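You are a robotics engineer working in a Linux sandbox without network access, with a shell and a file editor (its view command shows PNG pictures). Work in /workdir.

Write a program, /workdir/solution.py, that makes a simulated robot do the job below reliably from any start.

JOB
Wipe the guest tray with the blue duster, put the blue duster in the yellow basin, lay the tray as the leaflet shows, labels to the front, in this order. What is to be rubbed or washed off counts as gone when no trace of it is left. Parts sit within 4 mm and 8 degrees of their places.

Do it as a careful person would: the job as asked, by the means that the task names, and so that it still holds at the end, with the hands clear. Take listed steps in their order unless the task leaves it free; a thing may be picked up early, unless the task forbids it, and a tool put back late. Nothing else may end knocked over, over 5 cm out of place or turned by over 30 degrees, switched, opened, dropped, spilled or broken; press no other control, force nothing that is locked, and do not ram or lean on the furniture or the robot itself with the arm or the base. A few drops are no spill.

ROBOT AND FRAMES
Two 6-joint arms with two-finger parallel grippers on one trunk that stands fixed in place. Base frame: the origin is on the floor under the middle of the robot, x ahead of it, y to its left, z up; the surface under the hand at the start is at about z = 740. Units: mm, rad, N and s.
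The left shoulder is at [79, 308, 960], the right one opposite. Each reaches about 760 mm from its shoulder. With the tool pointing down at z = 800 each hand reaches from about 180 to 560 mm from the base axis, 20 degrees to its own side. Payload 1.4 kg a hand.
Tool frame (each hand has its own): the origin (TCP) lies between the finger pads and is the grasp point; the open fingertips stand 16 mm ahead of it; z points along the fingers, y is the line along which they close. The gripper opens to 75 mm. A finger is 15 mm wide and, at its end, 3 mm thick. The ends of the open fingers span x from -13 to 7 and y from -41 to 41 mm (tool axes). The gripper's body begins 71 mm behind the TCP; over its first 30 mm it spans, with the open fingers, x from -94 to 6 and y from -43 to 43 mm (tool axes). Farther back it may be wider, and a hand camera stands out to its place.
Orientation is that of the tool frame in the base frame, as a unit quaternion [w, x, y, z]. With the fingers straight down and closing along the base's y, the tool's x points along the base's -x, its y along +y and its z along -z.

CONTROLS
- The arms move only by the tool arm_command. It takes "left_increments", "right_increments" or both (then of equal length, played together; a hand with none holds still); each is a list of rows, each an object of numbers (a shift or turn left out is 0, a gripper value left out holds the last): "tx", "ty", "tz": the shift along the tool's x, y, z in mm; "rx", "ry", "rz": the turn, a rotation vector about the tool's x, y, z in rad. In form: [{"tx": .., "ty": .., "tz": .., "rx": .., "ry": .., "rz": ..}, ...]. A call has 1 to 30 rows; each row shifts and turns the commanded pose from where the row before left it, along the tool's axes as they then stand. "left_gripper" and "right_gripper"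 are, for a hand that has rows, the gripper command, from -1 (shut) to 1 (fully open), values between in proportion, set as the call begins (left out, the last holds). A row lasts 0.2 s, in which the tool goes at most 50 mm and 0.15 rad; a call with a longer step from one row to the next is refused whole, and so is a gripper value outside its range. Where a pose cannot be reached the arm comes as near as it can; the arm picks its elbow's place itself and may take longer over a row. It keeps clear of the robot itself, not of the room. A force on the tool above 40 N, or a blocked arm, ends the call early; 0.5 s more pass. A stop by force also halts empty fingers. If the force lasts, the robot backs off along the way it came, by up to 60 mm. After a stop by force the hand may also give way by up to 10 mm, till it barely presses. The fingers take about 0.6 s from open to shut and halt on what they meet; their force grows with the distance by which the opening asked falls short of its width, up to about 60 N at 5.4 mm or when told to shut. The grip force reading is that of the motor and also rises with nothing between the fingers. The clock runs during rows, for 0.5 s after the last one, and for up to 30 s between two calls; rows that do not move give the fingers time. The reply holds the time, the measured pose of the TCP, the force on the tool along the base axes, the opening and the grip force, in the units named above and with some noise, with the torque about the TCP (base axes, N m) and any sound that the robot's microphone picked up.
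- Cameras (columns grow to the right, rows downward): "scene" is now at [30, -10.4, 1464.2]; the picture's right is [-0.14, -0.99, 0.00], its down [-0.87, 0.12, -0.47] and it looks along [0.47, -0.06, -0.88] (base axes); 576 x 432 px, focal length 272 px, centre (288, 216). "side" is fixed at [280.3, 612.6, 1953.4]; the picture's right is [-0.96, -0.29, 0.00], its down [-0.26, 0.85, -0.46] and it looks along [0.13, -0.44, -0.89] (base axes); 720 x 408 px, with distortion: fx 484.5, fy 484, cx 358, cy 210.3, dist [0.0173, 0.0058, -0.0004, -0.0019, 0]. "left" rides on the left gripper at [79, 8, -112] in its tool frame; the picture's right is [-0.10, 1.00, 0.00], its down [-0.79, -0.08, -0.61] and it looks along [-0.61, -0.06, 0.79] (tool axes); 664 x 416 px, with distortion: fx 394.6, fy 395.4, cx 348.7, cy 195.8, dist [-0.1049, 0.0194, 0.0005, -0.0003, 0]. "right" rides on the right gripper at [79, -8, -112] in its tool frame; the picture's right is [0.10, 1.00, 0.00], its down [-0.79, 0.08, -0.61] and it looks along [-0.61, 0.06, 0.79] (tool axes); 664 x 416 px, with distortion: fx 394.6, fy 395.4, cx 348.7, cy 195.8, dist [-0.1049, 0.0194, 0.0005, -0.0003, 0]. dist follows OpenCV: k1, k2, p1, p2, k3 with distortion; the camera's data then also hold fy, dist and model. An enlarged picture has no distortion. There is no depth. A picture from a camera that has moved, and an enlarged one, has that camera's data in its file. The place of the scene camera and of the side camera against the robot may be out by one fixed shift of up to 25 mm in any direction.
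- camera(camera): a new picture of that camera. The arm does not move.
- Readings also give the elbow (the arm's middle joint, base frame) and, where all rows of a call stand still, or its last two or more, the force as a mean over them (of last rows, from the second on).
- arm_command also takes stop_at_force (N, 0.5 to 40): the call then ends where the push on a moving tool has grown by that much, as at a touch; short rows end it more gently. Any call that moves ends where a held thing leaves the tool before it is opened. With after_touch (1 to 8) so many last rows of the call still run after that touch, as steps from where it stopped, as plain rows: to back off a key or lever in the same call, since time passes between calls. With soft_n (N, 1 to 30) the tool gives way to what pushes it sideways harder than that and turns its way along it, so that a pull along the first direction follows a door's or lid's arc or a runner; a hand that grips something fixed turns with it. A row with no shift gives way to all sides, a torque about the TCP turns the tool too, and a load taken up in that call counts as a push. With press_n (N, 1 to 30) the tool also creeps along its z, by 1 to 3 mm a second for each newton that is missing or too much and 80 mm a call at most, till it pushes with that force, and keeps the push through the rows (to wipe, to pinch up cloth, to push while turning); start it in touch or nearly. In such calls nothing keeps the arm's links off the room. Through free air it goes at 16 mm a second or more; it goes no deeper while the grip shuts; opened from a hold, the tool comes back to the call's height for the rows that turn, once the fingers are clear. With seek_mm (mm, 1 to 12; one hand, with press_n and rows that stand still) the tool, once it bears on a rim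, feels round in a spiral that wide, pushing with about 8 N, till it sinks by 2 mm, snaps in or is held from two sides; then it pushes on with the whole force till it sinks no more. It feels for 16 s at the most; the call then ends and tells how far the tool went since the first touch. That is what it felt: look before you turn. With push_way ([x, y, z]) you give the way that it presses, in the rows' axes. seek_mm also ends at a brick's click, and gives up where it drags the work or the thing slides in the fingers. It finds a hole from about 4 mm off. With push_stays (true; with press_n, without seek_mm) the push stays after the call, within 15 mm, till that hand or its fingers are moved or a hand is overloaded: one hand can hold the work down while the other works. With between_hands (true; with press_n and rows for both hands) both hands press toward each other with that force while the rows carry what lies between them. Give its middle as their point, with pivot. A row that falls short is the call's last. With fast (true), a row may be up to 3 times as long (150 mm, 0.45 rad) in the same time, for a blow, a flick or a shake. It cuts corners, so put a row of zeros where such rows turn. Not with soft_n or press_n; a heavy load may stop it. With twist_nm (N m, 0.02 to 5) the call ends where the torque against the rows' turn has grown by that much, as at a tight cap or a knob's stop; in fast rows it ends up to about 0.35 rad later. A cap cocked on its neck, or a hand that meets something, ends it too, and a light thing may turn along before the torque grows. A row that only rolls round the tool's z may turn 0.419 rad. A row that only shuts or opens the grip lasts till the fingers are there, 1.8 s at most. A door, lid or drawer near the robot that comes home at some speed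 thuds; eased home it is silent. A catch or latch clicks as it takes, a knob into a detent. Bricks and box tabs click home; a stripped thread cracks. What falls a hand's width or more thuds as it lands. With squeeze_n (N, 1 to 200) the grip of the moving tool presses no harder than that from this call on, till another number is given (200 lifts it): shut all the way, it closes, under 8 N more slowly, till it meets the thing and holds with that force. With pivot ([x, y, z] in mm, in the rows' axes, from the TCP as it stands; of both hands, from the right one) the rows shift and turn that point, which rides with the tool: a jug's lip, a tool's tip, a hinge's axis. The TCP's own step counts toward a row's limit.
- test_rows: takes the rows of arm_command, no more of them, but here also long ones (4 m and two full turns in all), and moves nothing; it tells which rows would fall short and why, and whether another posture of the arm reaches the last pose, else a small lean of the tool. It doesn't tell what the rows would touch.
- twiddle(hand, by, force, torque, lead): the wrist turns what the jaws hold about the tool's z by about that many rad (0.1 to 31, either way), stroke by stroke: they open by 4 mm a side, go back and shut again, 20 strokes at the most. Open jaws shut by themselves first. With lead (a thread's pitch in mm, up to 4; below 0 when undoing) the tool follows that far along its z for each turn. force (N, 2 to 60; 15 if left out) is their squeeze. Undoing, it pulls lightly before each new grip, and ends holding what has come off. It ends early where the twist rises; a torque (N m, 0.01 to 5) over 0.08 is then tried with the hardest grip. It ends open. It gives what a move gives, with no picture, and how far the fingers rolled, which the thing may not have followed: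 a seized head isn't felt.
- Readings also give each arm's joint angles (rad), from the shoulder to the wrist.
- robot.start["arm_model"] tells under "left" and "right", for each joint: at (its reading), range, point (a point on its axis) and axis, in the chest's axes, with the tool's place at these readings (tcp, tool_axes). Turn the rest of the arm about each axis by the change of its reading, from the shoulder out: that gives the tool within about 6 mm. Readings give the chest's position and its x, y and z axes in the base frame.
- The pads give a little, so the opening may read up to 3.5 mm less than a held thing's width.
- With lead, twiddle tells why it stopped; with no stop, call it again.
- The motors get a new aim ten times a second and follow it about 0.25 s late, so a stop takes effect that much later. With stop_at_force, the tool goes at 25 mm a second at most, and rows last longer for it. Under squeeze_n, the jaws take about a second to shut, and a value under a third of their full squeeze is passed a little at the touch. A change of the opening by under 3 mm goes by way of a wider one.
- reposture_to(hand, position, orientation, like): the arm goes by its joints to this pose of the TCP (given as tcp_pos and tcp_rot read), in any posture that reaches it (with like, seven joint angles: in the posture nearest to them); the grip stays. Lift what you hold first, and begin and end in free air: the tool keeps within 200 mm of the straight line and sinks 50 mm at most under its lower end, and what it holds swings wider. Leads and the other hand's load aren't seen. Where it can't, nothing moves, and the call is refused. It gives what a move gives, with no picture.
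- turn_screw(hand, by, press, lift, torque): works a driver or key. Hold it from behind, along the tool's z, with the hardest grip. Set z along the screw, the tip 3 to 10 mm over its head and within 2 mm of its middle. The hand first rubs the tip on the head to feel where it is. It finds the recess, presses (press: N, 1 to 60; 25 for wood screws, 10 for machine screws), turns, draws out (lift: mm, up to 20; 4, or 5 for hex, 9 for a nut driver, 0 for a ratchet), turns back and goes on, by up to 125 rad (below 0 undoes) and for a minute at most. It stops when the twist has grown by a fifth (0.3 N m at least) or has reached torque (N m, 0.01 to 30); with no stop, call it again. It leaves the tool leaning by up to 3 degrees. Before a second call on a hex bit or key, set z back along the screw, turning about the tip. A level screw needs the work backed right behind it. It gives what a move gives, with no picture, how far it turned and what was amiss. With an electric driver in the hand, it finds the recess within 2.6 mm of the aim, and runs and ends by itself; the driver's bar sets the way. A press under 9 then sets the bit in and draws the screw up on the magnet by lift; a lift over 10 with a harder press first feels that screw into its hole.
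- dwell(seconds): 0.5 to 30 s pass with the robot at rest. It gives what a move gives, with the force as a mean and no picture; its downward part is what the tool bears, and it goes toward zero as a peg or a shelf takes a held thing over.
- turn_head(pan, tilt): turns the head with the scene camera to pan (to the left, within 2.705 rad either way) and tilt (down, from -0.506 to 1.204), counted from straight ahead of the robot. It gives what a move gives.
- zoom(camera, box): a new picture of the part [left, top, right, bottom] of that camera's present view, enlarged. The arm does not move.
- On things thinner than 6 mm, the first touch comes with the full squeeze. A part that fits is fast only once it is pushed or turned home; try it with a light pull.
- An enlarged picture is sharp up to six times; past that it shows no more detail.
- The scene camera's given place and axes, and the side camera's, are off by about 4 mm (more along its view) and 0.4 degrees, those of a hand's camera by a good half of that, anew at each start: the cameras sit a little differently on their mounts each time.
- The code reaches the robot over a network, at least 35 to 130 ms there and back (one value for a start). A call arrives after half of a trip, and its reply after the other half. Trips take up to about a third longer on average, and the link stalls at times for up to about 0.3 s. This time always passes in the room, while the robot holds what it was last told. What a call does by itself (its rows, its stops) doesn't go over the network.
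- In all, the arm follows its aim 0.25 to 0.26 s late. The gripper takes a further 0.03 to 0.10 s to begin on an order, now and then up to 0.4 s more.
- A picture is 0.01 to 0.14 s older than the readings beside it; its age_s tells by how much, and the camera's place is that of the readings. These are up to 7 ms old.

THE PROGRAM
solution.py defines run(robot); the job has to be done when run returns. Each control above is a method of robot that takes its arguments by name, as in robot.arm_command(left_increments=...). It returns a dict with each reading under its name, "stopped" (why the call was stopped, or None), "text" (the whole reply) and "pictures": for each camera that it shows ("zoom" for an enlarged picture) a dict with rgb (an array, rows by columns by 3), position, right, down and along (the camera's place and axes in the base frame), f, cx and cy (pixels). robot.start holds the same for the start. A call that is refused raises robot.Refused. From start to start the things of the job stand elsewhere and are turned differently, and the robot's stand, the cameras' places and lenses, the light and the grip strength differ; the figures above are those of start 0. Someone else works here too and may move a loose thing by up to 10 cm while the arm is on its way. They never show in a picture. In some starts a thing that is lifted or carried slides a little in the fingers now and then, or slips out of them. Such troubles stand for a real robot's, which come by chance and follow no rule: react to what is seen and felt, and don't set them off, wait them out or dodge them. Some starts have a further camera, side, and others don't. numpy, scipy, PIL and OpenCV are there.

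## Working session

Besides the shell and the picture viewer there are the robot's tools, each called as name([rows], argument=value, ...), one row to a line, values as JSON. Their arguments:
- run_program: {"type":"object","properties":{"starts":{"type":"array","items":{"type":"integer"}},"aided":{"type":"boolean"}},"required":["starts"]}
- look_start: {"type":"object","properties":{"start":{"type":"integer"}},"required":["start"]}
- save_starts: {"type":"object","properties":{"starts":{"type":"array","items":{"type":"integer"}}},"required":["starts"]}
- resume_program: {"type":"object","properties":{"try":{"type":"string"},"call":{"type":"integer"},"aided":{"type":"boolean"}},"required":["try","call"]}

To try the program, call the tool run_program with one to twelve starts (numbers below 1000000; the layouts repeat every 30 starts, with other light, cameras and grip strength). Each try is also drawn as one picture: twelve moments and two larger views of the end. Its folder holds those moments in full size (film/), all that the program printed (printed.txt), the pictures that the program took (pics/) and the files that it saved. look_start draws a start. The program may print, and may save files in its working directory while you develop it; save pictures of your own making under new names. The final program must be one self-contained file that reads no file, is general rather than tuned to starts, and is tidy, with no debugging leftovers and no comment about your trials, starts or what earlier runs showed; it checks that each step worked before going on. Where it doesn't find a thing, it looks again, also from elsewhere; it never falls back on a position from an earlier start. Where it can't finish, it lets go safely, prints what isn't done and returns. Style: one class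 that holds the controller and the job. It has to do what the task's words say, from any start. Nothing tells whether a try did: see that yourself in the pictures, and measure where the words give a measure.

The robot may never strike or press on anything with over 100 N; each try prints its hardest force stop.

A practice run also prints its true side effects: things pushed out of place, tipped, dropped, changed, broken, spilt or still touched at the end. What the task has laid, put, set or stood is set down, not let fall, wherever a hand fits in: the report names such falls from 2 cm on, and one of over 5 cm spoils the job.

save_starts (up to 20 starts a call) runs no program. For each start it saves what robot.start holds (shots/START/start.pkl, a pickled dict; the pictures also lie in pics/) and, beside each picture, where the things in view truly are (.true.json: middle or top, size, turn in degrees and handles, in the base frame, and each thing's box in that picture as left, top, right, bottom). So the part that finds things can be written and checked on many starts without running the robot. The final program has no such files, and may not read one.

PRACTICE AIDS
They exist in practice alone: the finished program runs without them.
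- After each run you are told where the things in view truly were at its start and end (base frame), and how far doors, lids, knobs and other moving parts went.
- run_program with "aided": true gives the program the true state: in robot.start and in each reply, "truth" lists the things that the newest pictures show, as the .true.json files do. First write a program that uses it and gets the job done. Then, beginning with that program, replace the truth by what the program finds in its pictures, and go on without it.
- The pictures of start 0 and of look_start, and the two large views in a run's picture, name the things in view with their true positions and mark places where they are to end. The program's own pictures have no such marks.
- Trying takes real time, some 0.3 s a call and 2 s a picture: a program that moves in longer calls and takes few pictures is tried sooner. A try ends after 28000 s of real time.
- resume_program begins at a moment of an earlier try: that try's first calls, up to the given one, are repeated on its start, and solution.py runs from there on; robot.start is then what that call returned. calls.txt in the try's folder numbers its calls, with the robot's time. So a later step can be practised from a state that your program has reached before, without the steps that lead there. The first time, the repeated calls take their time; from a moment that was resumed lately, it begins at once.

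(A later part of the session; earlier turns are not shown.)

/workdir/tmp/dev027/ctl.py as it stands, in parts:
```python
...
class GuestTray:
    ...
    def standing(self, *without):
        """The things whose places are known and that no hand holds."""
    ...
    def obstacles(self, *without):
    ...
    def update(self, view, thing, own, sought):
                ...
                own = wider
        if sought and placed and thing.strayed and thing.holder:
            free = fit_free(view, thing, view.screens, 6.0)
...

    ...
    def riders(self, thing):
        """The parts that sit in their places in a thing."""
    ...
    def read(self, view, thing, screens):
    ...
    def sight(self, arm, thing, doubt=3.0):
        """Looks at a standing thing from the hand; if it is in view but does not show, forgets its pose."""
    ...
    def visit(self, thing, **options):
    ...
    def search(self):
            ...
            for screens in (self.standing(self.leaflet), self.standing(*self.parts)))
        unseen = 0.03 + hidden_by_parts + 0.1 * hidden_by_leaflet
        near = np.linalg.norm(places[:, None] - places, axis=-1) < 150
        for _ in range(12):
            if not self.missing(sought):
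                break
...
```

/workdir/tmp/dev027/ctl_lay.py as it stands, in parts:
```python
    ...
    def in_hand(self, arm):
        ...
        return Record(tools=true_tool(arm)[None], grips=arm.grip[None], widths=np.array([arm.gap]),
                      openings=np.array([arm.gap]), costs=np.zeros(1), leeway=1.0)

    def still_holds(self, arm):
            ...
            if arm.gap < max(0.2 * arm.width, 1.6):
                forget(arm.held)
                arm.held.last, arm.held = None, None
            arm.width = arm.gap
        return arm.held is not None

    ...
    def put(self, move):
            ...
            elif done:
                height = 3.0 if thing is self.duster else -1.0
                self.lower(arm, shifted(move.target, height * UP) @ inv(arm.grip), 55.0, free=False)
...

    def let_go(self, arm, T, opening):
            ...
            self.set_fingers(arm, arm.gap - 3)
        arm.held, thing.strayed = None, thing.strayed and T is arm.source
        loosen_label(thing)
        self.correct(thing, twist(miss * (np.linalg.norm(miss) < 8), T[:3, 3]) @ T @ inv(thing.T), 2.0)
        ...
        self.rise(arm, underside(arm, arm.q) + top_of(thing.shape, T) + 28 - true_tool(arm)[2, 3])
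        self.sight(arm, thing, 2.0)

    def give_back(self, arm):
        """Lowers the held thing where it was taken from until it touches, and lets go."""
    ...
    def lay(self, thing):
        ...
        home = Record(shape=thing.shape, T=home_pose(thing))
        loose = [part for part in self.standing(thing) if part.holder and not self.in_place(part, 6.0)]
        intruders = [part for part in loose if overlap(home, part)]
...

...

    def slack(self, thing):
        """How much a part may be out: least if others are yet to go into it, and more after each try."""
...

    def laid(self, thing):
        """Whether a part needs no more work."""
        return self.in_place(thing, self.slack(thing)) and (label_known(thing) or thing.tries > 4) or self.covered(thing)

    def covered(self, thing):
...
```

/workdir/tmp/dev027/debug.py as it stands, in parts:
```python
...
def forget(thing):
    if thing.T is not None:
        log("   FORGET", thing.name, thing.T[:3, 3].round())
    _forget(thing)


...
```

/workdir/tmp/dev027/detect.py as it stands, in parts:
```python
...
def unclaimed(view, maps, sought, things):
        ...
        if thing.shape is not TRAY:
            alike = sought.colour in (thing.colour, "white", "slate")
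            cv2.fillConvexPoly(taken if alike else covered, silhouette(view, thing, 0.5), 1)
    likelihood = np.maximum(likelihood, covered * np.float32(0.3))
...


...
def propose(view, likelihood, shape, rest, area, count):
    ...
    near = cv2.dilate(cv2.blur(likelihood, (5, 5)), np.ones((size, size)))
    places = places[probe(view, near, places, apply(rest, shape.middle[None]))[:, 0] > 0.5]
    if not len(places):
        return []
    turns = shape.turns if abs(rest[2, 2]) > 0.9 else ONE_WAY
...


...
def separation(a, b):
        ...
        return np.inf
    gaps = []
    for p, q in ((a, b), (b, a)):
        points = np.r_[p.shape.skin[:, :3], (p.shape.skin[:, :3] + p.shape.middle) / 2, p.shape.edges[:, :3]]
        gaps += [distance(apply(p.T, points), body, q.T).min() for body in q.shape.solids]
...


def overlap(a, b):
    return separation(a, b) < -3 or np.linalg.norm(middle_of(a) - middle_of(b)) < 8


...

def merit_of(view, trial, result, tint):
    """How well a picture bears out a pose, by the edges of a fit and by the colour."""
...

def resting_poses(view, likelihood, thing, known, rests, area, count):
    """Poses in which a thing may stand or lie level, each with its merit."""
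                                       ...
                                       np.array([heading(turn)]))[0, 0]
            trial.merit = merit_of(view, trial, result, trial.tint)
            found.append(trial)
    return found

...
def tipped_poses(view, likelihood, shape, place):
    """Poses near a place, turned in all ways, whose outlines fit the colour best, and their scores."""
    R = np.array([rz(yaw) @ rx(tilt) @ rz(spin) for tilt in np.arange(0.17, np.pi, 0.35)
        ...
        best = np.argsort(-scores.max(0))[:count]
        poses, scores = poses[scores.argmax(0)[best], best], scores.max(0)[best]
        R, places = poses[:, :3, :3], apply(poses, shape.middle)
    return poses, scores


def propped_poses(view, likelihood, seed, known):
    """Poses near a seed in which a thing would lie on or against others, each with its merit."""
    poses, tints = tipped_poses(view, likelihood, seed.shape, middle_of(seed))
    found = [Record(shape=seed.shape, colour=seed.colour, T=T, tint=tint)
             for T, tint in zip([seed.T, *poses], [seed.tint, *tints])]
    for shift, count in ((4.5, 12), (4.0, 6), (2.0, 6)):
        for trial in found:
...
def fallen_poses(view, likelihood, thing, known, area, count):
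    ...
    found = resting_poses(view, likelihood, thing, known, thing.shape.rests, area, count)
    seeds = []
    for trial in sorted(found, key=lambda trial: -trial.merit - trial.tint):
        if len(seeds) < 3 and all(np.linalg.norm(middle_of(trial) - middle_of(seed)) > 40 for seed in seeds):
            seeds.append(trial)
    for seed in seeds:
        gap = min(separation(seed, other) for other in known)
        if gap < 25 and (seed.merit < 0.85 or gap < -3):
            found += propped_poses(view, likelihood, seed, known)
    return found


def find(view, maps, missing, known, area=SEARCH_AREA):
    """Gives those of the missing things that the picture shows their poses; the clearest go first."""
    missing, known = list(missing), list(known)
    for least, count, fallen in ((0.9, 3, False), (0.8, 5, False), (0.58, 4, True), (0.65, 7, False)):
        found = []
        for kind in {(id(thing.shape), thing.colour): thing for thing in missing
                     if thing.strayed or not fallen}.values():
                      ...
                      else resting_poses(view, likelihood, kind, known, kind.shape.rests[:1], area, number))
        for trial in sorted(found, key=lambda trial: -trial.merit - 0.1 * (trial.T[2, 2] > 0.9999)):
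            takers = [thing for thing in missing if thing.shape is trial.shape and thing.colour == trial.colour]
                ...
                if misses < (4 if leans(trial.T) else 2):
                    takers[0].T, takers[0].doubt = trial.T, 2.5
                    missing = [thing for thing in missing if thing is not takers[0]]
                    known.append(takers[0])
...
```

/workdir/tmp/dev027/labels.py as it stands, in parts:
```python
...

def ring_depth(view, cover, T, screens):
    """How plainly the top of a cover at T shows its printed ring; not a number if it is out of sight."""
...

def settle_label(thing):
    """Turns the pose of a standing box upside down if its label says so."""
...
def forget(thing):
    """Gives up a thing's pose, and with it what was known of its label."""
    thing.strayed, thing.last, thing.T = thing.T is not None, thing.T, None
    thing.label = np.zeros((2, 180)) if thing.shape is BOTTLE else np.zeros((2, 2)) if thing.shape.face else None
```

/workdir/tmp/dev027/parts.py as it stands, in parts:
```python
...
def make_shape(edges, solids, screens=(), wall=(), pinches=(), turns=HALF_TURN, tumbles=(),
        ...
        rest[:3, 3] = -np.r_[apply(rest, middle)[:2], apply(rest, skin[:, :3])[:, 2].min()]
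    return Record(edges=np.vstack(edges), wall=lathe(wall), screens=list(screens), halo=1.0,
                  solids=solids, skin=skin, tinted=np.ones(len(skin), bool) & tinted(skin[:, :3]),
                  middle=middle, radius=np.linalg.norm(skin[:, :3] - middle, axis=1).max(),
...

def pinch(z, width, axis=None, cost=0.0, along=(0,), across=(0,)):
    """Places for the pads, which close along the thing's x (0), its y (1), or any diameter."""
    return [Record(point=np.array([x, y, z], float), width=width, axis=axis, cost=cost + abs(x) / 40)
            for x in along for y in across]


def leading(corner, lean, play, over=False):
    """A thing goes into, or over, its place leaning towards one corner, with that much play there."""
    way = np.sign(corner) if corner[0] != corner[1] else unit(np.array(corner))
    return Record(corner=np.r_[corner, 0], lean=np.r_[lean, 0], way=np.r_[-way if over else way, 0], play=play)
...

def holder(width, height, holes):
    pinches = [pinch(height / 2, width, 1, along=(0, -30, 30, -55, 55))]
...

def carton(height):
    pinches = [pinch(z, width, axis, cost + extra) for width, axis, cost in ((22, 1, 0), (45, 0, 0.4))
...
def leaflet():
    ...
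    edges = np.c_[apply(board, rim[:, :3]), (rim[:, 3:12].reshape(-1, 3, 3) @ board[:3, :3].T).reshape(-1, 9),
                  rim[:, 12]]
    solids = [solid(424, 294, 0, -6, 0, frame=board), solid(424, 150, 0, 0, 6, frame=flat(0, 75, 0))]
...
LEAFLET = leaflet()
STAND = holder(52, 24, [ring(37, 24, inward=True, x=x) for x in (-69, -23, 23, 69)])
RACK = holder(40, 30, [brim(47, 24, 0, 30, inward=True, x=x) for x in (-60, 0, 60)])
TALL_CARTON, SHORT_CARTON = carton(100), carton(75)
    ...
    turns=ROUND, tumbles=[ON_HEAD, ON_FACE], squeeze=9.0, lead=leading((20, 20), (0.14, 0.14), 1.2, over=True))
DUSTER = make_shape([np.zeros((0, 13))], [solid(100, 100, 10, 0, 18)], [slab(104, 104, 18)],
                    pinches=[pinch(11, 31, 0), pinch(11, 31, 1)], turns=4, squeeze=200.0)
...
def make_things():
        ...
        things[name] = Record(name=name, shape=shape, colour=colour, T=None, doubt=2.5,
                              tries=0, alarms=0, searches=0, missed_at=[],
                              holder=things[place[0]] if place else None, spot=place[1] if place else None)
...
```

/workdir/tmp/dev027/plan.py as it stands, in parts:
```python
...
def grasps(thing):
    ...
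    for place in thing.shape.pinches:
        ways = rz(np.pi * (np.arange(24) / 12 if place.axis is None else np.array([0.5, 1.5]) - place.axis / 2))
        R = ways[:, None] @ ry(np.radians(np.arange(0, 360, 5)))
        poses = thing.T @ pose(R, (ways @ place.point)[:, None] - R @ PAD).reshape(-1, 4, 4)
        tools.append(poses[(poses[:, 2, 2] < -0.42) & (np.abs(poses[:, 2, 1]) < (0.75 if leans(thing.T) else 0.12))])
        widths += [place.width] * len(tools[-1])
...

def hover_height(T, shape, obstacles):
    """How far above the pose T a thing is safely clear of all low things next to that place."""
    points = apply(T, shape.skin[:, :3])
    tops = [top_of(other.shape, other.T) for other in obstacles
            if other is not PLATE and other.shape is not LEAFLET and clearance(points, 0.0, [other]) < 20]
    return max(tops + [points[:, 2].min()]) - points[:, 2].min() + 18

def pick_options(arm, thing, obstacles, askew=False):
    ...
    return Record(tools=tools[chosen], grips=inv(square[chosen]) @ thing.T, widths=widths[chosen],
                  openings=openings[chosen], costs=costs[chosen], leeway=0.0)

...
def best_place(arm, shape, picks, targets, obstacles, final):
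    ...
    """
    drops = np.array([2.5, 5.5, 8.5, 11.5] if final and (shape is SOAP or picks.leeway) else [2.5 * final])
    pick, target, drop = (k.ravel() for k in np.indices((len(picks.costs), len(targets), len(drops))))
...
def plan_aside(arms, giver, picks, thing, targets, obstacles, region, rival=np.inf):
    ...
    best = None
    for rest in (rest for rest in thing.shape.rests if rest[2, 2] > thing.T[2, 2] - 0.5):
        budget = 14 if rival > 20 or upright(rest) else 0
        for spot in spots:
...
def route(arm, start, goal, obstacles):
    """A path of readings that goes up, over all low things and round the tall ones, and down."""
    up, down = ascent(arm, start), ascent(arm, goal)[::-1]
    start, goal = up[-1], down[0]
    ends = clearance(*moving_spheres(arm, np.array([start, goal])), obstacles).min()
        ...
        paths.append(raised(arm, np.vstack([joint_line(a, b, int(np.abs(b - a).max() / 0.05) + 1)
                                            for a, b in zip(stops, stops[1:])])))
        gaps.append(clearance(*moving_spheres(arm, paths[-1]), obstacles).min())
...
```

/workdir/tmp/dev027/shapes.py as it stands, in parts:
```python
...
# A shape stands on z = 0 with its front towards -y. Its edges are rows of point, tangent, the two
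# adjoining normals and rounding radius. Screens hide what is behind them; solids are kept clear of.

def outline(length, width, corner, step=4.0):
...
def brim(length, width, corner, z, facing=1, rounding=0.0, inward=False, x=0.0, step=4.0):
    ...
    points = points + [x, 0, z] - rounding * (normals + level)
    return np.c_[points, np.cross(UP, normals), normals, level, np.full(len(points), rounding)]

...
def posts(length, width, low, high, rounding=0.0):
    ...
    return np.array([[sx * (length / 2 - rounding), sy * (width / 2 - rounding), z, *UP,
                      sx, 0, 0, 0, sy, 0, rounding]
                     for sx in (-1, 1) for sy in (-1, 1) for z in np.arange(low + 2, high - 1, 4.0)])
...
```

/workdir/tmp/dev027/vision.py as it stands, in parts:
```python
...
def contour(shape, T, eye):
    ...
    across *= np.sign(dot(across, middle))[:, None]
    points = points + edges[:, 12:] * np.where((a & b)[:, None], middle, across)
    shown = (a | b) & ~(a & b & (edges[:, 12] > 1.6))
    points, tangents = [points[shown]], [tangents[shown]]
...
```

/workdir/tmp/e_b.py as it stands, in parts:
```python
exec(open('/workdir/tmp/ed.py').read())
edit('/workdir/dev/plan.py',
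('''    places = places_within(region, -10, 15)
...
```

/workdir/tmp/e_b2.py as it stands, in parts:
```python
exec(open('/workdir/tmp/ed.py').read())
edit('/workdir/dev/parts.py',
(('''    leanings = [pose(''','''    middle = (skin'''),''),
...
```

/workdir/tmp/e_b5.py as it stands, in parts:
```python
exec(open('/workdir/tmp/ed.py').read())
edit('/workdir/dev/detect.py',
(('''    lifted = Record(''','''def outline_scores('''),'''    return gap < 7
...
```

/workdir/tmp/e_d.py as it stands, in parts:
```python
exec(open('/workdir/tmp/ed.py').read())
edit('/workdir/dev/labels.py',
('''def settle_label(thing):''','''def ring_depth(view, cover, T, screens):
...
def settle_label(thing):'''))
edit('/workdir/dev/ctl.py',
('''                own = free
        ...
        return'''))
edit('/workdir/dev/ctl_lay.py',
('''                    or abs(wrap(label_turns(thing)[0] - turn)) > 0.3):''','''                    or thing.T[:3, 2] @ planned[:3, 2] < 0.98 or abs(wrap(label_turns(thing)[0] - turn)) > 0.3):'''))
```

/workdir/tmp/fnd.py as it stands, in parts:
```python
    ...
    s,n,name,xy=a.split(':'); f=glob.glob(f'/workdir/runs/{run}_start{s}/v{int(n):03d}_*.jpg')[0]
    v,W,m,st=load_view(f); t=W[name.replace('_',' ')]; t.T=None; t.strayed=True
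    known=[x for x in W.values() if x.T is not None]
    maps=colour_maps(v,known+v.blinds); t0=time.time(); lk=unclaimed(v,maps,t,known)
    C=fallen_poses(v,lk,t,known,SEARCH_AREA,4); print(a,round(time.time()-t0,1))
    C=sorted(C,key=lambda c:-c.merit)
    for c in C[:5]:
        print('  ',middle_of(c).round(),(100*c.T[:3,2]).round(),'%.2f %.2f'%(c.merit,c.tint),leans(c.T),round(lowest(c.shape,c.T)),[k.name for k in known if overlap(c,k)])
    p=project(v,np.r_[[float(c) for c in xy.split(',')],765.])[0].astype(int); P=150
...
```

```bash
cd /workdir && cat > /tmp/e1.py <<'E'
exec(open('tmp/ed.py').read())
edit('dev/shapes.py',
 ("""two
# adjoining normals and rounding radius. Screens hide what is behind them; solids are kept clear of.""",
  """two
# adjoining normals, rounding radius and whether the edge is that of a hollow. Screens hide what is
# behind them; solids are kept clear of."""),
 ("level, np.full(len(points), rounding)]","level, np.tile([rounding, inward], (len(points), 1))]"),
 ("sx, 0, 0, 0, sy, 0, rounding]","sx, 0, 0, 0, sy, 0, rounding, 0]"))
edit('dev/vision.py',
 ("points + edges[:, 12:] * np.where","points + edges[:, 12:13] * np.where"),
 ("shown = (a | b) & ~(a & b","shown = (a & (edges[:, 13] == 0) | b) & ~(a & b"))
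edit('dev/parts.py',
 ("                  rim[:, 12]]","                  rim[:, 12:]]"),
 ("np.zeros((0, 13))","np.zeros((0, 14))"),
 (('def pinch(','def leading('),'''def pinch(z, width, axis=None, cost=0.0, along=(0,), across=(0,)):
    """Places for the pads, which close along the thing's x (0), its y (1), its z (2), or any diameter."""
    ways = (rx(np.array([0.5, 1.5]) * np.pi) if axis == 2
            else rz(np.pi * (np.arange(24) / 12 if axis is None else np.array([0.5, 1.5]) - axis / 2)))
    return [Record(ways=ways, points=ways @ [x, y, 0] + z * UP, width=width, cost=cost + abs(x) / 40)
            for x in along for y in across]


'''),
 (('def holder(','def carton('),'''def holder(width, height, holes, webs):
    pinches = [pinch(height / 2, width, 1, along=(0, -30, 30, -55, 55)), pinch(height / 2, height, 2, along=webs)]
    return make_shape(block(192, width, height) + holes, [solid(192, width, 0, 0, height)],
                      [slab(192, width, height)], pinches=pinches, tumbles=[ON_FACE, ON_SIDE, ON_HEAD],
                      floor=5.0, squeeze=35.0, crisp=0.7)


'''),
 ("for x in (-69, -23, 23, 69)])","for x in (-69, -23, 23, 69)], (0, -46, 46))"),
 ("for x in (-60, 0, 60)])","for x in (-60, 0, 60)], (-30, 30))"),
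 ("""    return Record(edges=np.vstack(edges), wall=lathe(wall), screens=list(screens), halo=1.0,
""","""    inner = (skin[:, :3] + middle) / 2
    inner = inner[np.min([distance(inner, body, np.eye(4)) for body in solids], axis=0) < 0]
    return Record(edges=np.vstack(edges), wall=lathe(wall), screens=list(screens), halo=1.0, inner=inner,
"""),
 ("tries=0, alarms=0, searches=0, missed_at=[],","tries=0, alarms=0, searches=0, lost_at=[], missed_at=[],"))
edit('dev/plan.py',
 (("        ways = rz(np.pi * (np.arange(24)","        tools.append(poses["),'''        R = place.ways[:, None] @ ry(np.radians(np.arange(0, 360, 5)))
        poses = thing.T @ pose(R, place.points[:, None] - R @ PAD).reshape(-1, 4, 4)
'''),
 ("openings=openings[chosen], costs=costs[chosen], leeway=0.0)","openings=openings[chosen], costs=costs[chosen], leeway=0.0, deep=leans(thing.T))"),
 ("drops = np.array([2.5, 5.5, 8.5, 11.5] if final and (shape is SOAP or picks.leeway) else [2.5 * final])",
  "drops = 2.5 * final + 3 * np.arange(4 if picks.deep or final and shape is SOAP else 1)"),
 ("""    for rest in (rest for rest in thing.shape.rests if rest[2, 2] > thing.T[2, 2] - 0.5):
""","""    rests = thing.shape.rests + [rest @ pose(rz(np.pi)) for rest in thing.shape.rests if abs(rest[2, 2]) < 0.5]
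    for rest in (rest for rest in rests if rest[2, 2] > thing.T[2, 2] - 0.5
                 and (upright(rest) or rest[2, :3] @ thing.T[2, :3] > -0.5)):
"""),
 ("""    up, down = ascent(arm, start), ascent(arm, goal)[::-1]
""","""    level = max([CLEAR_HEIGHT] + [top_of(thing.shape, thing.T) + 15 for thing in low_things(obstacles)])
    up, down = ascent(arm, start, level), ascent(arm, goal, level)[::-1]
"""),
 ("""                                            for a, b in zip(stops, stops[1:])])))""","""                                            for a, b in zip(stops, stops[1:])]), level))"""),
 ("""def hover_height(""",'''def low_things(obstacles):
    return [thing for thing in obstacles if thing is not PLATE and thing.shape is not LEAFLET]


def hover_height('''),
 ("""    tops = [top_of(other.shape, other.T) for other in obstacles
            if other is not PLATE and other.shape is not LEAFLET and clearance(points, 0.0, [other]) < 20]
""","""    tops = [top_of(other.shape, other.T) for other in low_things(obstacles) if clearance(points, 0.0, [other]) < 20]
"""))
edit('dev/detect.py',
 ("""            alike = sought.colour in (thing.colour, "white", "slate")
""","""            alike = sought.colour == thing.colour or sought.colour in ("white", "slate") and thing.shape.height > 70
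"""),
 ("(p.shape.skin[:, :3] + p.shape.middle) / 2, p.shape.edges","p.shape.inner, p.shape.edges"),
 (('def find(view','        for trial in sorted(found, key=lambda trial: -trial.merit - 0.1'),'''def vicinity(things, reach, area):
    """That part of an area which is within a reach of the places where these things were lost."""
    places, (low, high) = np.array([place[:2] for thing in things for place in thing.lost_at]), np.transpose(area)
    return np.clip([places.min(0) - reach, places.max(0) + reach], low, high).T


def find(view, maps, missing, known, area=SEARCH_AREA):
    """Gives those of the missing things that the picture shows their poses; the clearest go first.

    Things that were lost are also sought lying or leaning near that place, and further off if they can roll.
    """
    missing, known = list(missing), list(known)
    for least, count, reach in ((0.9, 3, 0), (0.8, 5, 0), (0.58, 4, 160), (0.7, 4, 500), (0.65, 7, 0)):
        found = []
        for kind in {(id(thing.shape), thing.colour): thing for thing in missing}.values():
            alike = [thing for thing in missing if thing.shape is kind.shape and thing.colour == kind.colour]
            likelihood, number = unclaimed(view, maps, kind, known), count * len(alike)
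            if not reach:
                found += resting_poses(view, likelihood, kind, known, kind.shape.rests[:1], area, number)
            elif any(thing.lost_at for thing in alike) and (reach < 200 or kind.shape.turns == ROUND):
                found += fallen_poses(view, likelihood, kind, known, vicinity(alike, reach, area), number)
'''),
 ("""                    takers[0].T, takers[0].doubt = trial.T, 2.5
""","""                    takers[0].T, takers[0].doubt = trial.T, 2.5
"""),
 ("""    places = places[probe(view, near, places, apply(rest, shape.middle[None]))[:, 0] > 0.5]
    if not len(places):
""","""    if len(places):
        places = places[probe(view, near, places, apply(rest, shape.middle[None]))[:, 0] > 0.5]
    if not len(places):
"""))
edit('dev/labels.py',
 (('def ring_depth(','def settle_label('),'''def top_mark(view, thing, T, screens):
    """How plainly a thing at T shows its top: the printed ring of a cover, or the shade inside a hollow.

    Above one it does; it is not a number if that part is out of sight.
    """
    body = thing.shape.solids[0]
    rim, outward = outline(body.length, body.width, body.corner, 5.0)
    points = rim - np.arange(1.5, 11.1, 0.5)[:, None, None] * outward + body.high * UP
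    logs, facing = seen_surface(view, thing, T, points, np.broadcast_to(UP, points.shape), screens)
    light = logs.mean(-1)[:, facing.min(0) > 0.45]
    if light.shape[1] < 18:
        return np.nan
    if thing.shape is COVER:
        return np.median(np.minimum(light[5:10].max(0), light[15:].max(0)) - light[9:16].min(0)) / 0.063
    return np.median(light[:4].mean(0) - light[8:15].mean(0)) / 0.2


def other_way_up(view, thing, screens):
    """Whether the picture shows that a hollow thing lies the other way up than is thought."""
    flipped = Record(shape=thing.shape, T=thing.T @ overturned(thing.shape))
    if thing.shape.height < 20:
        return top_mark(view, thing, thing.T, screens) < 0.8 or top_mark(view, thing, flipped.T, screens) > 1.25
    others = [screen for screen in screens if screen is not thing]
    return thing.label is None and outweighs(*(fit_level(view, each, others, 1.5) for each in (flipped, thing)),
                                             thing.shape, 0.04)


'''),
 ("""    thing.strayed, thing.last, thing.T = thing.T is not None, thing.T, None
""","""    if thing.T is not None:
        thing.lost_at.append(middle_of(thing))
    thing.last, thing.T = thing.T, None
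"""))
edit('dev/ctl.py',
 ("thing.strayed and thing.holder:","thing.lost_at and thing.holder:"),
 ("""        unseen = 0.03 + hidden_by_parts + 0.1 * hidden_by_leaflet
""","""        unseen = 0.03 + hidden_by_parts + 0.1 * hidden_by_leaflet
        for place in (place for thing in self.missing(sought) for place in thing.lost_at):
            unseen *= 1 + 20 * np.exp(-((places - place)[:, :2] ** 2).sum(1) / 80 ** 2)
"""))
edit('dev/ctl_lay.py',
 ("costs=np.zeros(1), leeway=1.0)","costs=np.zeros(1), leeway=1.0, deep=True)"),
 ("""                forget(arm.held)
""","""                arm.held.T = true_tool(arm) @ arm.grip
                forget(arm.held)
"""),
 ("height = 3.0 if thing is self.duster else -1.0","height = move.drop + (3.0 if thing is self.duster else -1.0)"),
 ("        arm.held, thing.strayed = None, thing.strayed and T is arm.source\n","        arm.held = None\n"),
 ("""        self.sight(arm, thing, 2.0)

    def give_back""","""        if self.sight(arm, thing, 2.0) and thing.holder and self.in_place(thing, 3.0):
            thing.lost_at = []

    def give_back"""),
 (("        loose = [part for part in self.standing(thing) if part.holder and not self.in_place(part, 6.0)]","    def slack("),'''        intruders = [part for part in self.standing(thing)
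                     if part.holder and not self.in_place(part, 6.0) and overlap(home, part)]
        if not self.in_place(thing, 10.0):
            intruders += self.riders(thing)
        if thing.tries % 3 == 0 and self.fetch(thing) or not intruders and self.shift(thing, True):
            return
        if not self.make_room(thing, intruders or self.hindrances(thing), not intruders) and not self.fetch(thing):
            self.visit(thing)
            thing.tries += 2

    def make_room(self, thing, parts, then_move):
        """Sets the first of these parts aside, or else as many as it takes to move a thing; false if none goes."""
        moved = False
        for part in parts:
            if part.T is not None and self.shift(part, False):
                moved = True
                if not then_move or self.disturbed or thing.T is None or self.shift(thing, True):
                    break
        return moved

    def hindrances(self, thing):
        """Those parts, next to a thing or to its place, without which it could be moved; loose ones if they do."""
        def nearest_to(parts, *places):
            return sorted(parts, key=lambda part: min(np.linalg.norm((place - middle_of(part))[:2]) for place in places)
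                          - part.shape.radius)

        parts = [part for part in self.standing(thing) if part.holder and not self.riders(part)]
        loose = nearest_to([part for part in parts if not self.in_place(part, 6.0)], middle_of(thing),
                           home_pose(thing)[:3, 3])
        near = nearest_to([part for part in parts if part.holder is not self.tray and thing.lost_at], middle_of(thing))
        for group in [[part] for part in loose[:3]] + [loose[:4]] + [near[:count] for count in (1, 2, 3, 5, 7)]:
            if group and plan_move(self.arms, thing, self.targets(thing), self.obstacles(thing, *group), self.region):
                return group
        return []

'''),
 ("""        return self.in_place(thing, self.slack(thing)) and (label_known(thing) or thing.tries > 4) or self.covered(thing)
""","""        return self.covered(thing) or (self.in_place(thing, self.slack(thing))
                                       and (label_known(thing) or thing.tries > 4))
"""))
E
python3 /tmp/e1.py && cat dev/load.py && sed -i 's/t.strayed=True/t.lost_at=[np.r_[[float(c) for c in xy.split(",")],800]]/; s/fallen_poses(v,lk,t,known,SEARCH_AREA,4)/fallen_poses(v,lk,t,known,vicinity([t],160,SEARCH_AREA),4)/' tmp/fnd.py && rm -f tmp/a.png && ./py ../tmp/fnd.py 027 83:142:shampoo:268,101 78:79:conditioner:344,117 74:145:soap:388,127 61:21:soap_dish:452,187 83:28:soap_dish:420,179 78:24:soap_dish:550,289 84:142:soap:400,168
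```

```text
import os,sys,pickle
sys.path.insert(0,'/workdir/dev')
for _f in ('geom','shapes','parts','vision','detect','labels','cloth','arm','track','plan','viz'):
    if os.path.exists(f'/workdir/dev/{_f}.py'): exec(compile(open(f'/workdir/dev/{_f}.py').read(),f'/workdir/dev/{_f}.py','exec'))
from data import *
np.set_printoptions(precision=2,suppress=True,linewidth=200)
83:142:shampoo:268,101 10.0
   [275.  94. 761.] [-61. -79.   0.] 0.68 0.57 False 744 ['tray']
   [267.  90. 783.] [-37. -66. -66.] 0.48 0.64 True 744 []
   [267.  90. 783.] [-37. -66. -65.] 0.47 0.59 True 744 []
   [266.  90. 788.] [-24. -54. -81.] 0.46 0.65 True 744 []
   [269.  91. 778.] [-61. -79.   6.] 0.45 0.69 True 758 []
78:79:conditioner:344,117 7.3
   [331. 129. 786.] [ 9. 99. -6.] 0.83 0.70 True 767 []
   [332. 129. 785.] [  8. 100.  -4.] 0.83 0.81 True 767 []
   [331. 128. 786.] [  8. 100.  -5.] 0.83 0.74 True 767 []
   [332. 129. 785.] [  8. 100.  -5.] 0.83 0.86 True 767 []
   [331. 128. 786.] [  8. 100.  -5.] 0.82 0.81 True 767 []
74:145:soap:388,127 4.2
   [389. 134. 776.] [88. -7. 46.] 1.07 0.46 True 742 []
   [388. 133. 776.] [88. -7. 46.] 1.03 0.42 True 743 []
   [391. 133. 766.] [-77.   9. -63.] 0.97 0.40 True 742 []
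   [388. 132. 776.] [-88.   7. -47.] 0.84 0.43 True 743 []
   [390. 133. 773.] [-88.   7. -47.] 0.75 0.40 True 744 []
61:21:soap_dish:452,187 10.3
   [437. 200. 780.] [-11.  -1.  99.] 1.13 0.59 True 767 []
   [437. 200. 780.] [-11.  -1.  99.] 1.10 0.55 True 767 []
   [437. 200. 780.] [-11.  -1.  99.] 1.10 0.55 True 767 []
   [437. 200. 780.] [-11.  -1.  99.] 1.10 0.55 True 767 []
   [437. 200. 780.] [-11.  -1.  99.] 1.09 0.53 True 767 []
83:28:soap_dish:420,179 9.5
   [395. 142. 786.] [-12. -96. -25.] 1.12 0.48 True 745 []
   [404. 143. 777.] [-12. -96. -24.] 1.11 0.52 True 744 []
   [402. 143. 776.] [-12. -96. -24.] 1.09 0.52 True 744 []
   [403. 143. 777.] [-12. -96. -24.] 1.07 0.48 True 744 []
   [403. 143. 776.] [-12. -96. -24.] 1.07 0.51 True 744 []
78:24:soap_dish:550,289 7.6
   [534. 276. 777.] [-45.   2. -89.] 1.10 0.65 True 755 []
   [541. 285. 772.] [-22.  45. -87.] 1.09 0.57 True 742 []
   [534. 276. 777.] [-45.   2. -89.] 1.07 0.59 True 755 []
   [537. 284. 770.] [ 11.  47. -87.] 1.04 0.57 True 740 []
   [560. 298. 749.] [  -0.   -0. -100.] 1.04 0.48 False 740 ['soap']
84:142:soap:400,168 2.6
   [476. 179. 802.] [81.  8. 59.] 0.95 0.38 True 769 []
   [476. 188. 815.] [80.  7. 59.] 0.85 0.34 True 783 []
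   [472. 190. 793.] [ 87. -45.  21.] 0.79 0.42 True 759 []
   [475. 190. 788.] [ 96. -28.   6.] 0.79 0.38 True 759 []
   [422. 173. 874.] [ 40. -68.  62.] 0.61 0.40 True 843 []
```

View /workdir/tmp/a.png

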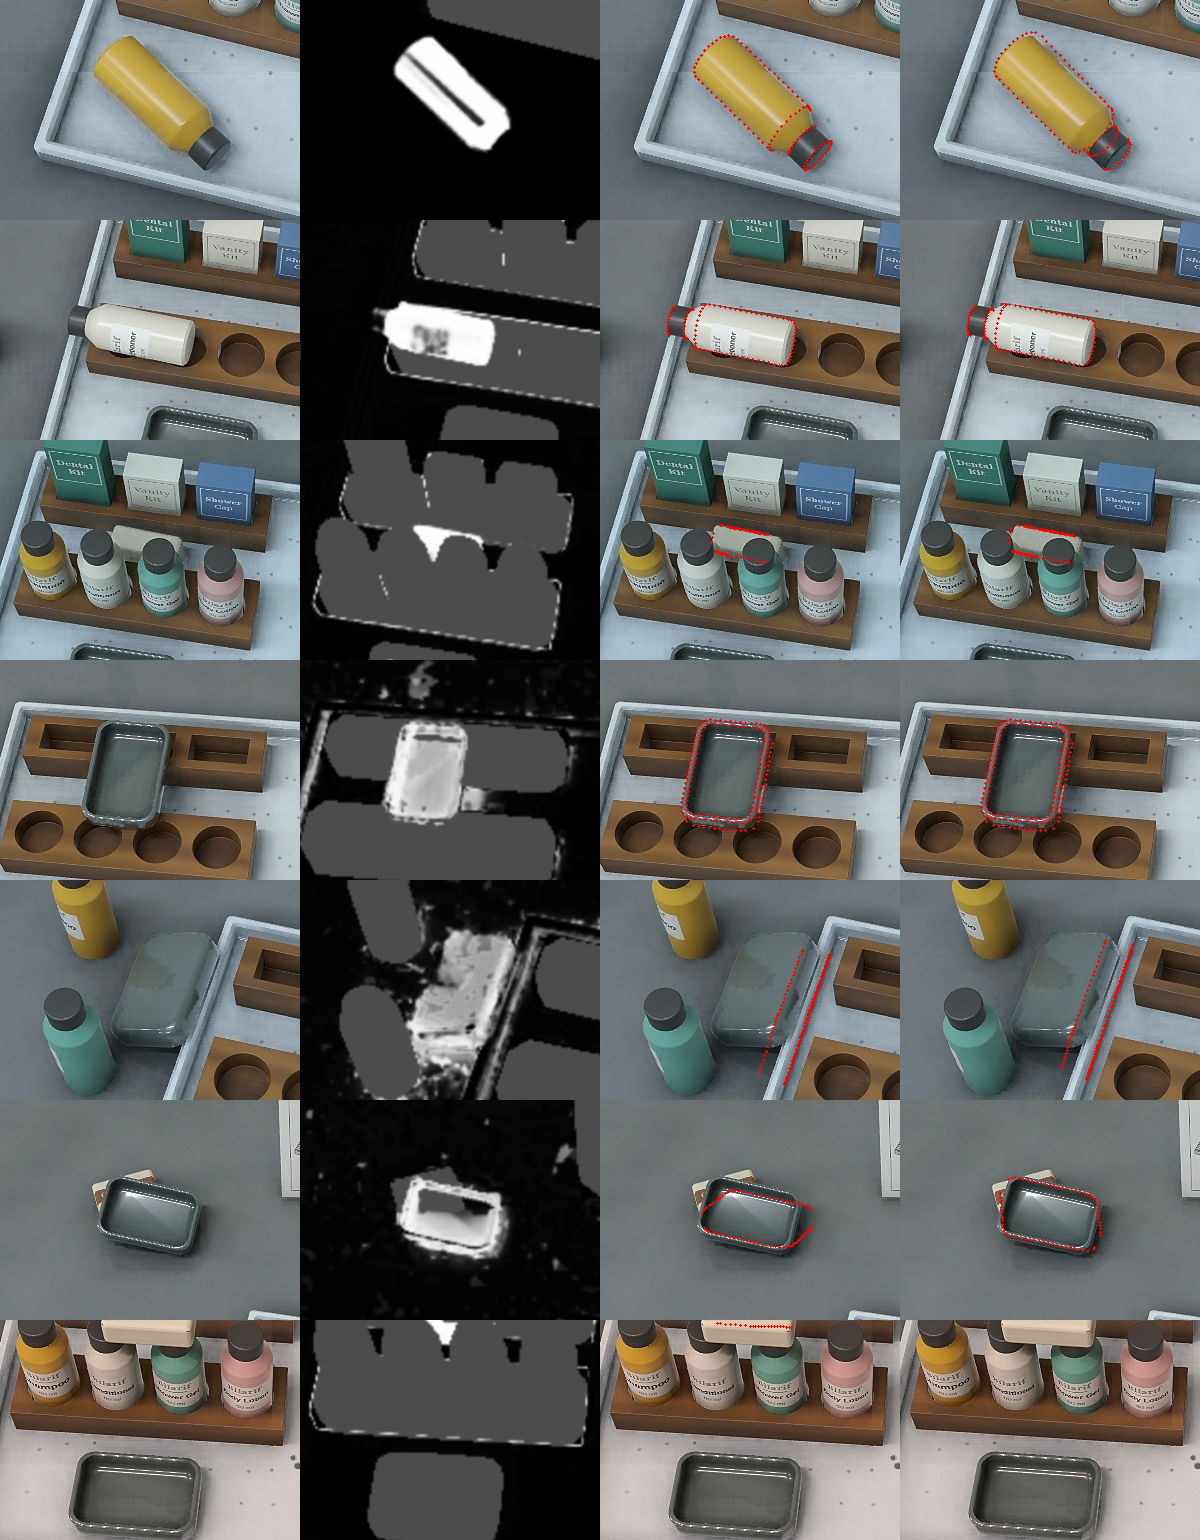

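```bash
cd /workdir && cat > /tmp/e2.py <<'E'
exec(open('tmp/ed.py').read())
edit('dev/parts.py',
 ("""    inner = (skin[:, :3] + middle) / 2
    inner = inner[np.min([distance(inner, body, np.eye(4)) for body in solids], axis=0) < 0]
    return Record(edges=np.vstack(edges), wall=lathe(wall), screens=list(screens), halo=1.0, inner=inner,
""","""    matter = np.r_[skin[:, :3], (skin[:, :3] + middle) / 2, np.vstack(edges)[:, :3]]
    matter = matter[np.min([distance(matter, body, np.eye(4)) for body in solids], axis=0) < 1]
    return Record(edges=np.vstack(edges), wall=lathe(wall), screens=list(screens), halo=1.0, matter=matter,
"""))
edit('dev/detect.py',
 (("    gaps = []\n    for p, q in","def overlap("),'''    return min(distance(apply(p.T, p.shape.matter), body, q.T).min()
               for p, q in ((a, b), (b, a)) for body in q.shape.solids)


'''),
 (("def merit_of(","def resting_poses("),'''def assess(view, trial, result):
    """Notes how well a fit and the colour bear out a pose (merit), and how much it explains (weight)."""
    support = result.support / trial.shape.crisp
    trial.merit = support * min(0.65 + 0.5 * trial.tint, 1) * min(0.4 + share_shown(view, trial, result), 1)
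    trial.weight = result.count * max(support - 0.4, 0.01) * max(trial.tint, 0.1)


'''),
 ("            trial.merit = merit_of(view, trial, result, trial.tint)\n            found.append","            assess(view, trial, result)\n            found.append"),
 ("""            trial.merit = merit_of(view, trial, result, trial.tint)
        found = sorted(found, key=lambda trial: -trial.merit)[:count]
""","""            trial.tint = outline_scores(view, likelihood, trial.shape, trial.T[None])[0]
            assess(view, trial, result)
        found = sorted(found, key=lambda trial: -trial.weight)[:count]
"""),
 ("""    poses, tints = tipped_poses(view, likelihood, seed.shape, middle_of(seed))
    found = [Record(shape=seed.shape, colour=seed.colour, T=T, tint=tint)
             for T, tint in zip([seed.T, *poses], [seed.tint, *tints])]
""","""    found = [Record(shape=seed.shape, colour=seed.colour, T=T)
             for T in [seed.T, *tipped_poses(view, likelihood, seed.shape, middle_of(seed))]]
"""),
 ("""fit the colour best, and their scores.""","""fit the colour best."""),
 ("""        poses, scores = poses[scores.argmax(0)[best], best], scores.max(0)[best]
""","""        poses = poses[scores.argmax(0)[best], best]
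"""),
 ("    return poses, scores\n","    return poses\n"),
 (("    seeds = []\n    for trial in sorted(found","def vicinity("),'''    seeds = []
    for trial in found:
        trial.weight *= max(outline_scores(view, likelihood, trial.shape, trial.T[None])[0], 0.1) / max(trial.tint, 0.1)
    for trial in sorted(found, key=lambda trial: -trial.weight):
        if len(seeds) < 3 and all(np.linalg.norm(middle_of(trial) - middle_of(seed)) > 40 for seed in seeds):
            seeds.append(trial)
    for seed in seeds:
        gap = min(separation(seed, other) for other in known)
        if gap < 25 and (seed.merit < 0.85 or gap < -3) and seed.weight > 0.4 * seeds[0].weight:
            found += propped_poses(view, likelihood, seed, known)
    found = [trial for trial in found if not any(overlap(trial, other) for other in known)]
    for trial in found:
        trial.merit *= np.sqrt(trial.weight / max(rival.weight for rival in found))
    return found


'''))
E
python3 /tmp/e2.py; cat > tmp/mkset.py <<'E'
from views import *
S=[]
for d in sorted(glob.glob('/workdir/runs/027_start*')+glob.glob('/workdir/runs/02[145]_start*')):
    L=open(d+'/trace.txt').read().split('\n'); cur=None
    for i,l in enumerate(L):
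        m=re.match(r'take\( (.*?) <',l)
        if m: cur=m.group(1)
        if (l.startswith('DROP') or 'left the tool' in l) and cur!='duster':
            k=re.search(r'tcp \[(.*?)\]',l if 'tcp' in l else L[i+1]); at=np.array(k.group(1).split(),float)
            ov=truth=look=None
            for j in range(i+1,len(L)):
                m=re.match(r'  overview (\S+)',L[j])
                if m and not ov: ov=m.group(1)
                m=re.match(r'  look (\S+)',L[j])
                if m: look=m.group(1)
                m=re.match(r'take\( (.*?) <',L[j])
                if m: tk=m.group(1)
                if ov and L[j].startswith(' take -> True') and tk==cur:
                    truth=pickle.load(open(f'{d}/{look}.pkl','rb'))['things'][cur]; break
            if ov and not (S and S[-1][0]==f'{d}/{ov}.jpg' and S[-1][1]==cur): S.append((f'{d}/{ov}.jpg',cur,at,truth))
pickle.dump(S,open('/workdir/tmp/dropset.pkl','wb')); print(len(S))
E
cat > tmp/fset.py <<'E'
from views import *
import time
S=pickle.load(open('/workdir/tmp/dropset.pkl','rb'))
for k in map(int,sys.argv[1:]):
    if k>=len(S): break
    f,name,at,truth=S[k]; v,W,m,st=load_view(f); t=W[name]; t.T=None; t.lost_at=[at]
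    known=[x for x in W.values() if x.T is not None]; t0=time.time()
    find(v,colour_maps(v,known+v.blinds),[t],known)
    o='-' if t.T is None else f'{middle_of(t).round()} {(100*t.T[:3,2]).round()}'
    if truth is not None:
        p=apply(truth,t.shape.middle)
        if t.T is not None:
            e=np.linalg.norm(p-middle_of(t)); a=np.degrees(np.arccos(min(1,abs(truth[:3,2]@t.T[:3,2])))); flip=truth[:3,2]@t.T[:3,2]<0 and t.shape.face is None
            if e<6 and a<12 and not flip: continue
            o+=f' ERR {e:.0f} {a:.0f} {"FLIP"*int(flip)}'
        o+=f' truth {p.round()} {(100*truth[:3,2]).round()}'
    print(k,f.split('/')[-2],f.split('/')[-1][:4],name,at[:2],o,'%.0fs'%(time.time()-t0),flush=True)
E
./py ../tmp/mkset.py; cat tmp/both.sh; time tmp/both.sh fset.py $(seq 0 110) | sort -n
```

```text
99
#!/bin/bash
# usage: both.sh script n...   (splits the starts over two processes)
S=$1; shift; A=(); B=(); i=0
for n in "$@"; do if (( i % 2 == 0 )); then A+=($n); else B+=($n); fi; i=$((i+1)); done
/workdir/py ../tmp/$S "${A[@]}" > /tmp/o0.txt 2>&1 &
/workdir/py ../tmp/$S "${B[@]}" > /tmp/o1.txt 2>&1; wait
cat /tmp/o0.txt /tmp/o1.txt | sort -n -s -k1,1
15 025_start39 v123 back glass [ 446. -180.] [ 395. -272.  786.] [-85. -24.  47.] 3s
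17 027_start61 v021 soap dish [422. 227.] [437. 200. 780.] [-11.  -1.  99.] 8s
28 027_start69 v034 back coaster [ 453. -201.] [ 452. -180.  761.] [-24.  43. -87.] ERR 3 9 FLIP truth [ 451. -178.  758.] [ 15. -55.  82.] 3s
34 027_start69 v194 front glass [ 288. -126.] [ 248. -125.  786.] [-19. -97.  16.] ERR 20 14  truth [ 238. -128.  769.] [   3. -100.    5.] 3s
37 027_start74 v097 shower gel [347.  94.] [343. 105. 815.] [ -5.  -1. 100.] ERR 20 3  truth [349. 107. 796.] [ -0.   0. 100.] 4s
38 027_start74 v112 shampoo [353. 220.] - truth [351. 186. 807.] [ -1. -43.  90.] 6s
39 027_start74 v145 soap [344. 122.] [389. 130. 775.] [88. -7. 46.] 3s
42 027_start78 v024 soap dish [567. 278.] [521. 283. 769.] [-83.   9. -54.] ERR 26 74 FLIP truth [545. 289. 762.] [-30. -16.  94.] 4s
43 027_start78 v079 conditioner [322.  67.] [332. 129. 785.] [  8. 100.  -4.] 3s
45 027_start78 v150 body lotion [315.   1.] [326.  -4. 816.] [ -6.   1. 100.] ERR 21 4  truth [332.  -5. 797.] [  0.   0. 100.] 3s
46 027_start81 v007 carton rack [492. 345.] [512. 376. 760.] [54. 84.  0.] 1s
51 027_start81 v124 front glass [ 518. -116.] [ 531. -103.  782.] [  0.   0. 100.] ERR 106 90  truth [428. -84. 766.] [100.   3.  -0.] 0s
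55 027_start83 v028 soap dish [441. 203.] [404. 141. 782.] [-12. -96. -24.] 8s
56 027_start83 v037 back coaster [ 440. -234.] [ 460. -204.  770.] [ 97. -25.   0.] ERR 7 16  truth [ 461. -209.  764.] [ 98.  -5. -20.] 1s
60 027_start83 v142 shampoo [348. 128.] [275.  94. 761.] [-61. -80.   1.] 3s
62 027_start84 v010 carton rack [477. 504.] [485. 540. 755.] [  0.   0. 100.] ERR 14 0  truth [475. 550. 755.] [  0.   0. 100.] 0s
71 027_start84 v106 shower gel [437. 496.] - truth [381. 443. 757.] [-73. -68.   0.] 1s
72 027_start84 v142 soap [420. 149.] [477. 191. 813.] [-80.  -7. -59.] 3s
74 027_start86 v041 vanity kit [465. 105.] [515. 104. 763.] [ 94.  -0. -34.] 6s
75 027_start86 v045 shower cap [476.  80.] [568.  91. 773.] [ 88.  -1. -48.] 6s
77 027_start86 v086 shampoo [376. 177.] - 6s
83 027_start87 v150 soap [223.  11.] - 3s
87 027_start88 v094 shower gel [270. 220.] [316. 276. 772.] [-19.  93. -32.] ERR 15 19  truth [306. 273. 761.] [-21.  98.  -0.] 3s
91 027_start89 v037 front coaster [ 561. -183.] [ 623. -232.  748.] [  -0.    0. -100.] 1s
96 027_start89 v147 soap [293. 149.] [229. 149. 768.] [-57.   7. -82.] ERR 9 35  truth [228. 151. 759.] [  -0.    0. -100.] 3s
97 027_start89 v160 soap [235. 513.] [272. 378. 769.] [-85.  53.   0.] ERR 9 1  truth [267. 371. 769.] [ 84. -54.   0.] 1s
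real	1m35.052s
user	2m57.258s
sys	0m7.069s
```

```bash
cd /workdir && sed -i "s/'%.2f %.2f'%(c.merit,c.tint)/'%.2f %.2f w%.0f'%(c.merit,c.tint,c.weight)/" tmp/fnd.py && rm -f tmp/a.png && ./py ../tmp/fnd.py 027 74:112:shampoo:353,200 84:106:shower_gel:400,460 78:24:soap_dish:550,289 83:28:soap_dish:420,179
```

```text
74:112:shampoo:353,200 6.1
   [331. 174. 846.] [ -6. -42.  90.] 0.46 0.39 w10 True 796 []
   [333. 176. 845.] [ -5. -42.  91.] 0.44 0.38 w10 True 795 []
   [333. 176. 844.] [ -5. -41.  91.] 0.42 0.38 w9 True 795 []
   [333. 175. 845.] [ -5. -42.  91.] 0.42 0.39 w9 True 795 []
   [326. 184. 830.] [-19.  50. -84.] 0.37 0.39 w7 True 784 []
84:106:shower_gel:400,460 0.2
   [420. 478. 757.] [73. 68. -0.] 0.29 0.57 w0 False 740 []
   [370. 426. 788.] [  0.  -0. 100.] 0.29 0.49 w0 False 740 []
   [370. 426. 787.] [  0.  -0. 100.] 0.29 0.49 w0 False 740 []
   [384. 443. 788.] [  0.   0. 100.] 0.17 0.41 w0 False 740 []
   [392. 452. 788.] [  0.   0. 100.] 0.16 0.49 w0 False 740 []
78:24:soap_dish:550,289 3.6
   [510. 272. 784.] [-83.   9. -55.] 0.56 0.57 w58 True 740 []
   [522. 287. 770.] [-86.   9. -51.] 0.55 0.47 w36 True 740 []
   [511. 279. 784.] [-83.   9. -55.] 0.50 0.57 w54 True 740 []
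   [519. 279. 772.] [-83.   9. -55.] 0.46 0.57 w51 True 740 []
   [538. 284. 772.] [-21. -48.  85.] 0.44 0.54 w49 True 740 []
83:28:soap_dish:420,179 6.9
   [395. 142. 786.] [-12. -96. -25.] 1.07 0.41 w56 True 745 []
   [404. 143. 777.] [-12. -96. -24.] 0.98 0.42 w49 True 744 []
   [403. 143. 777.] [-12. -96. -24.] 0.97 0.42 w49 True 744 []
   [402. 143. 776.] [-12. -96. -24.] 0.91 0.42 w44 True 744 []
   [403. 143. 776.] [-12. -96. -24.] 0.91 0.43 w44 True 744 []
```

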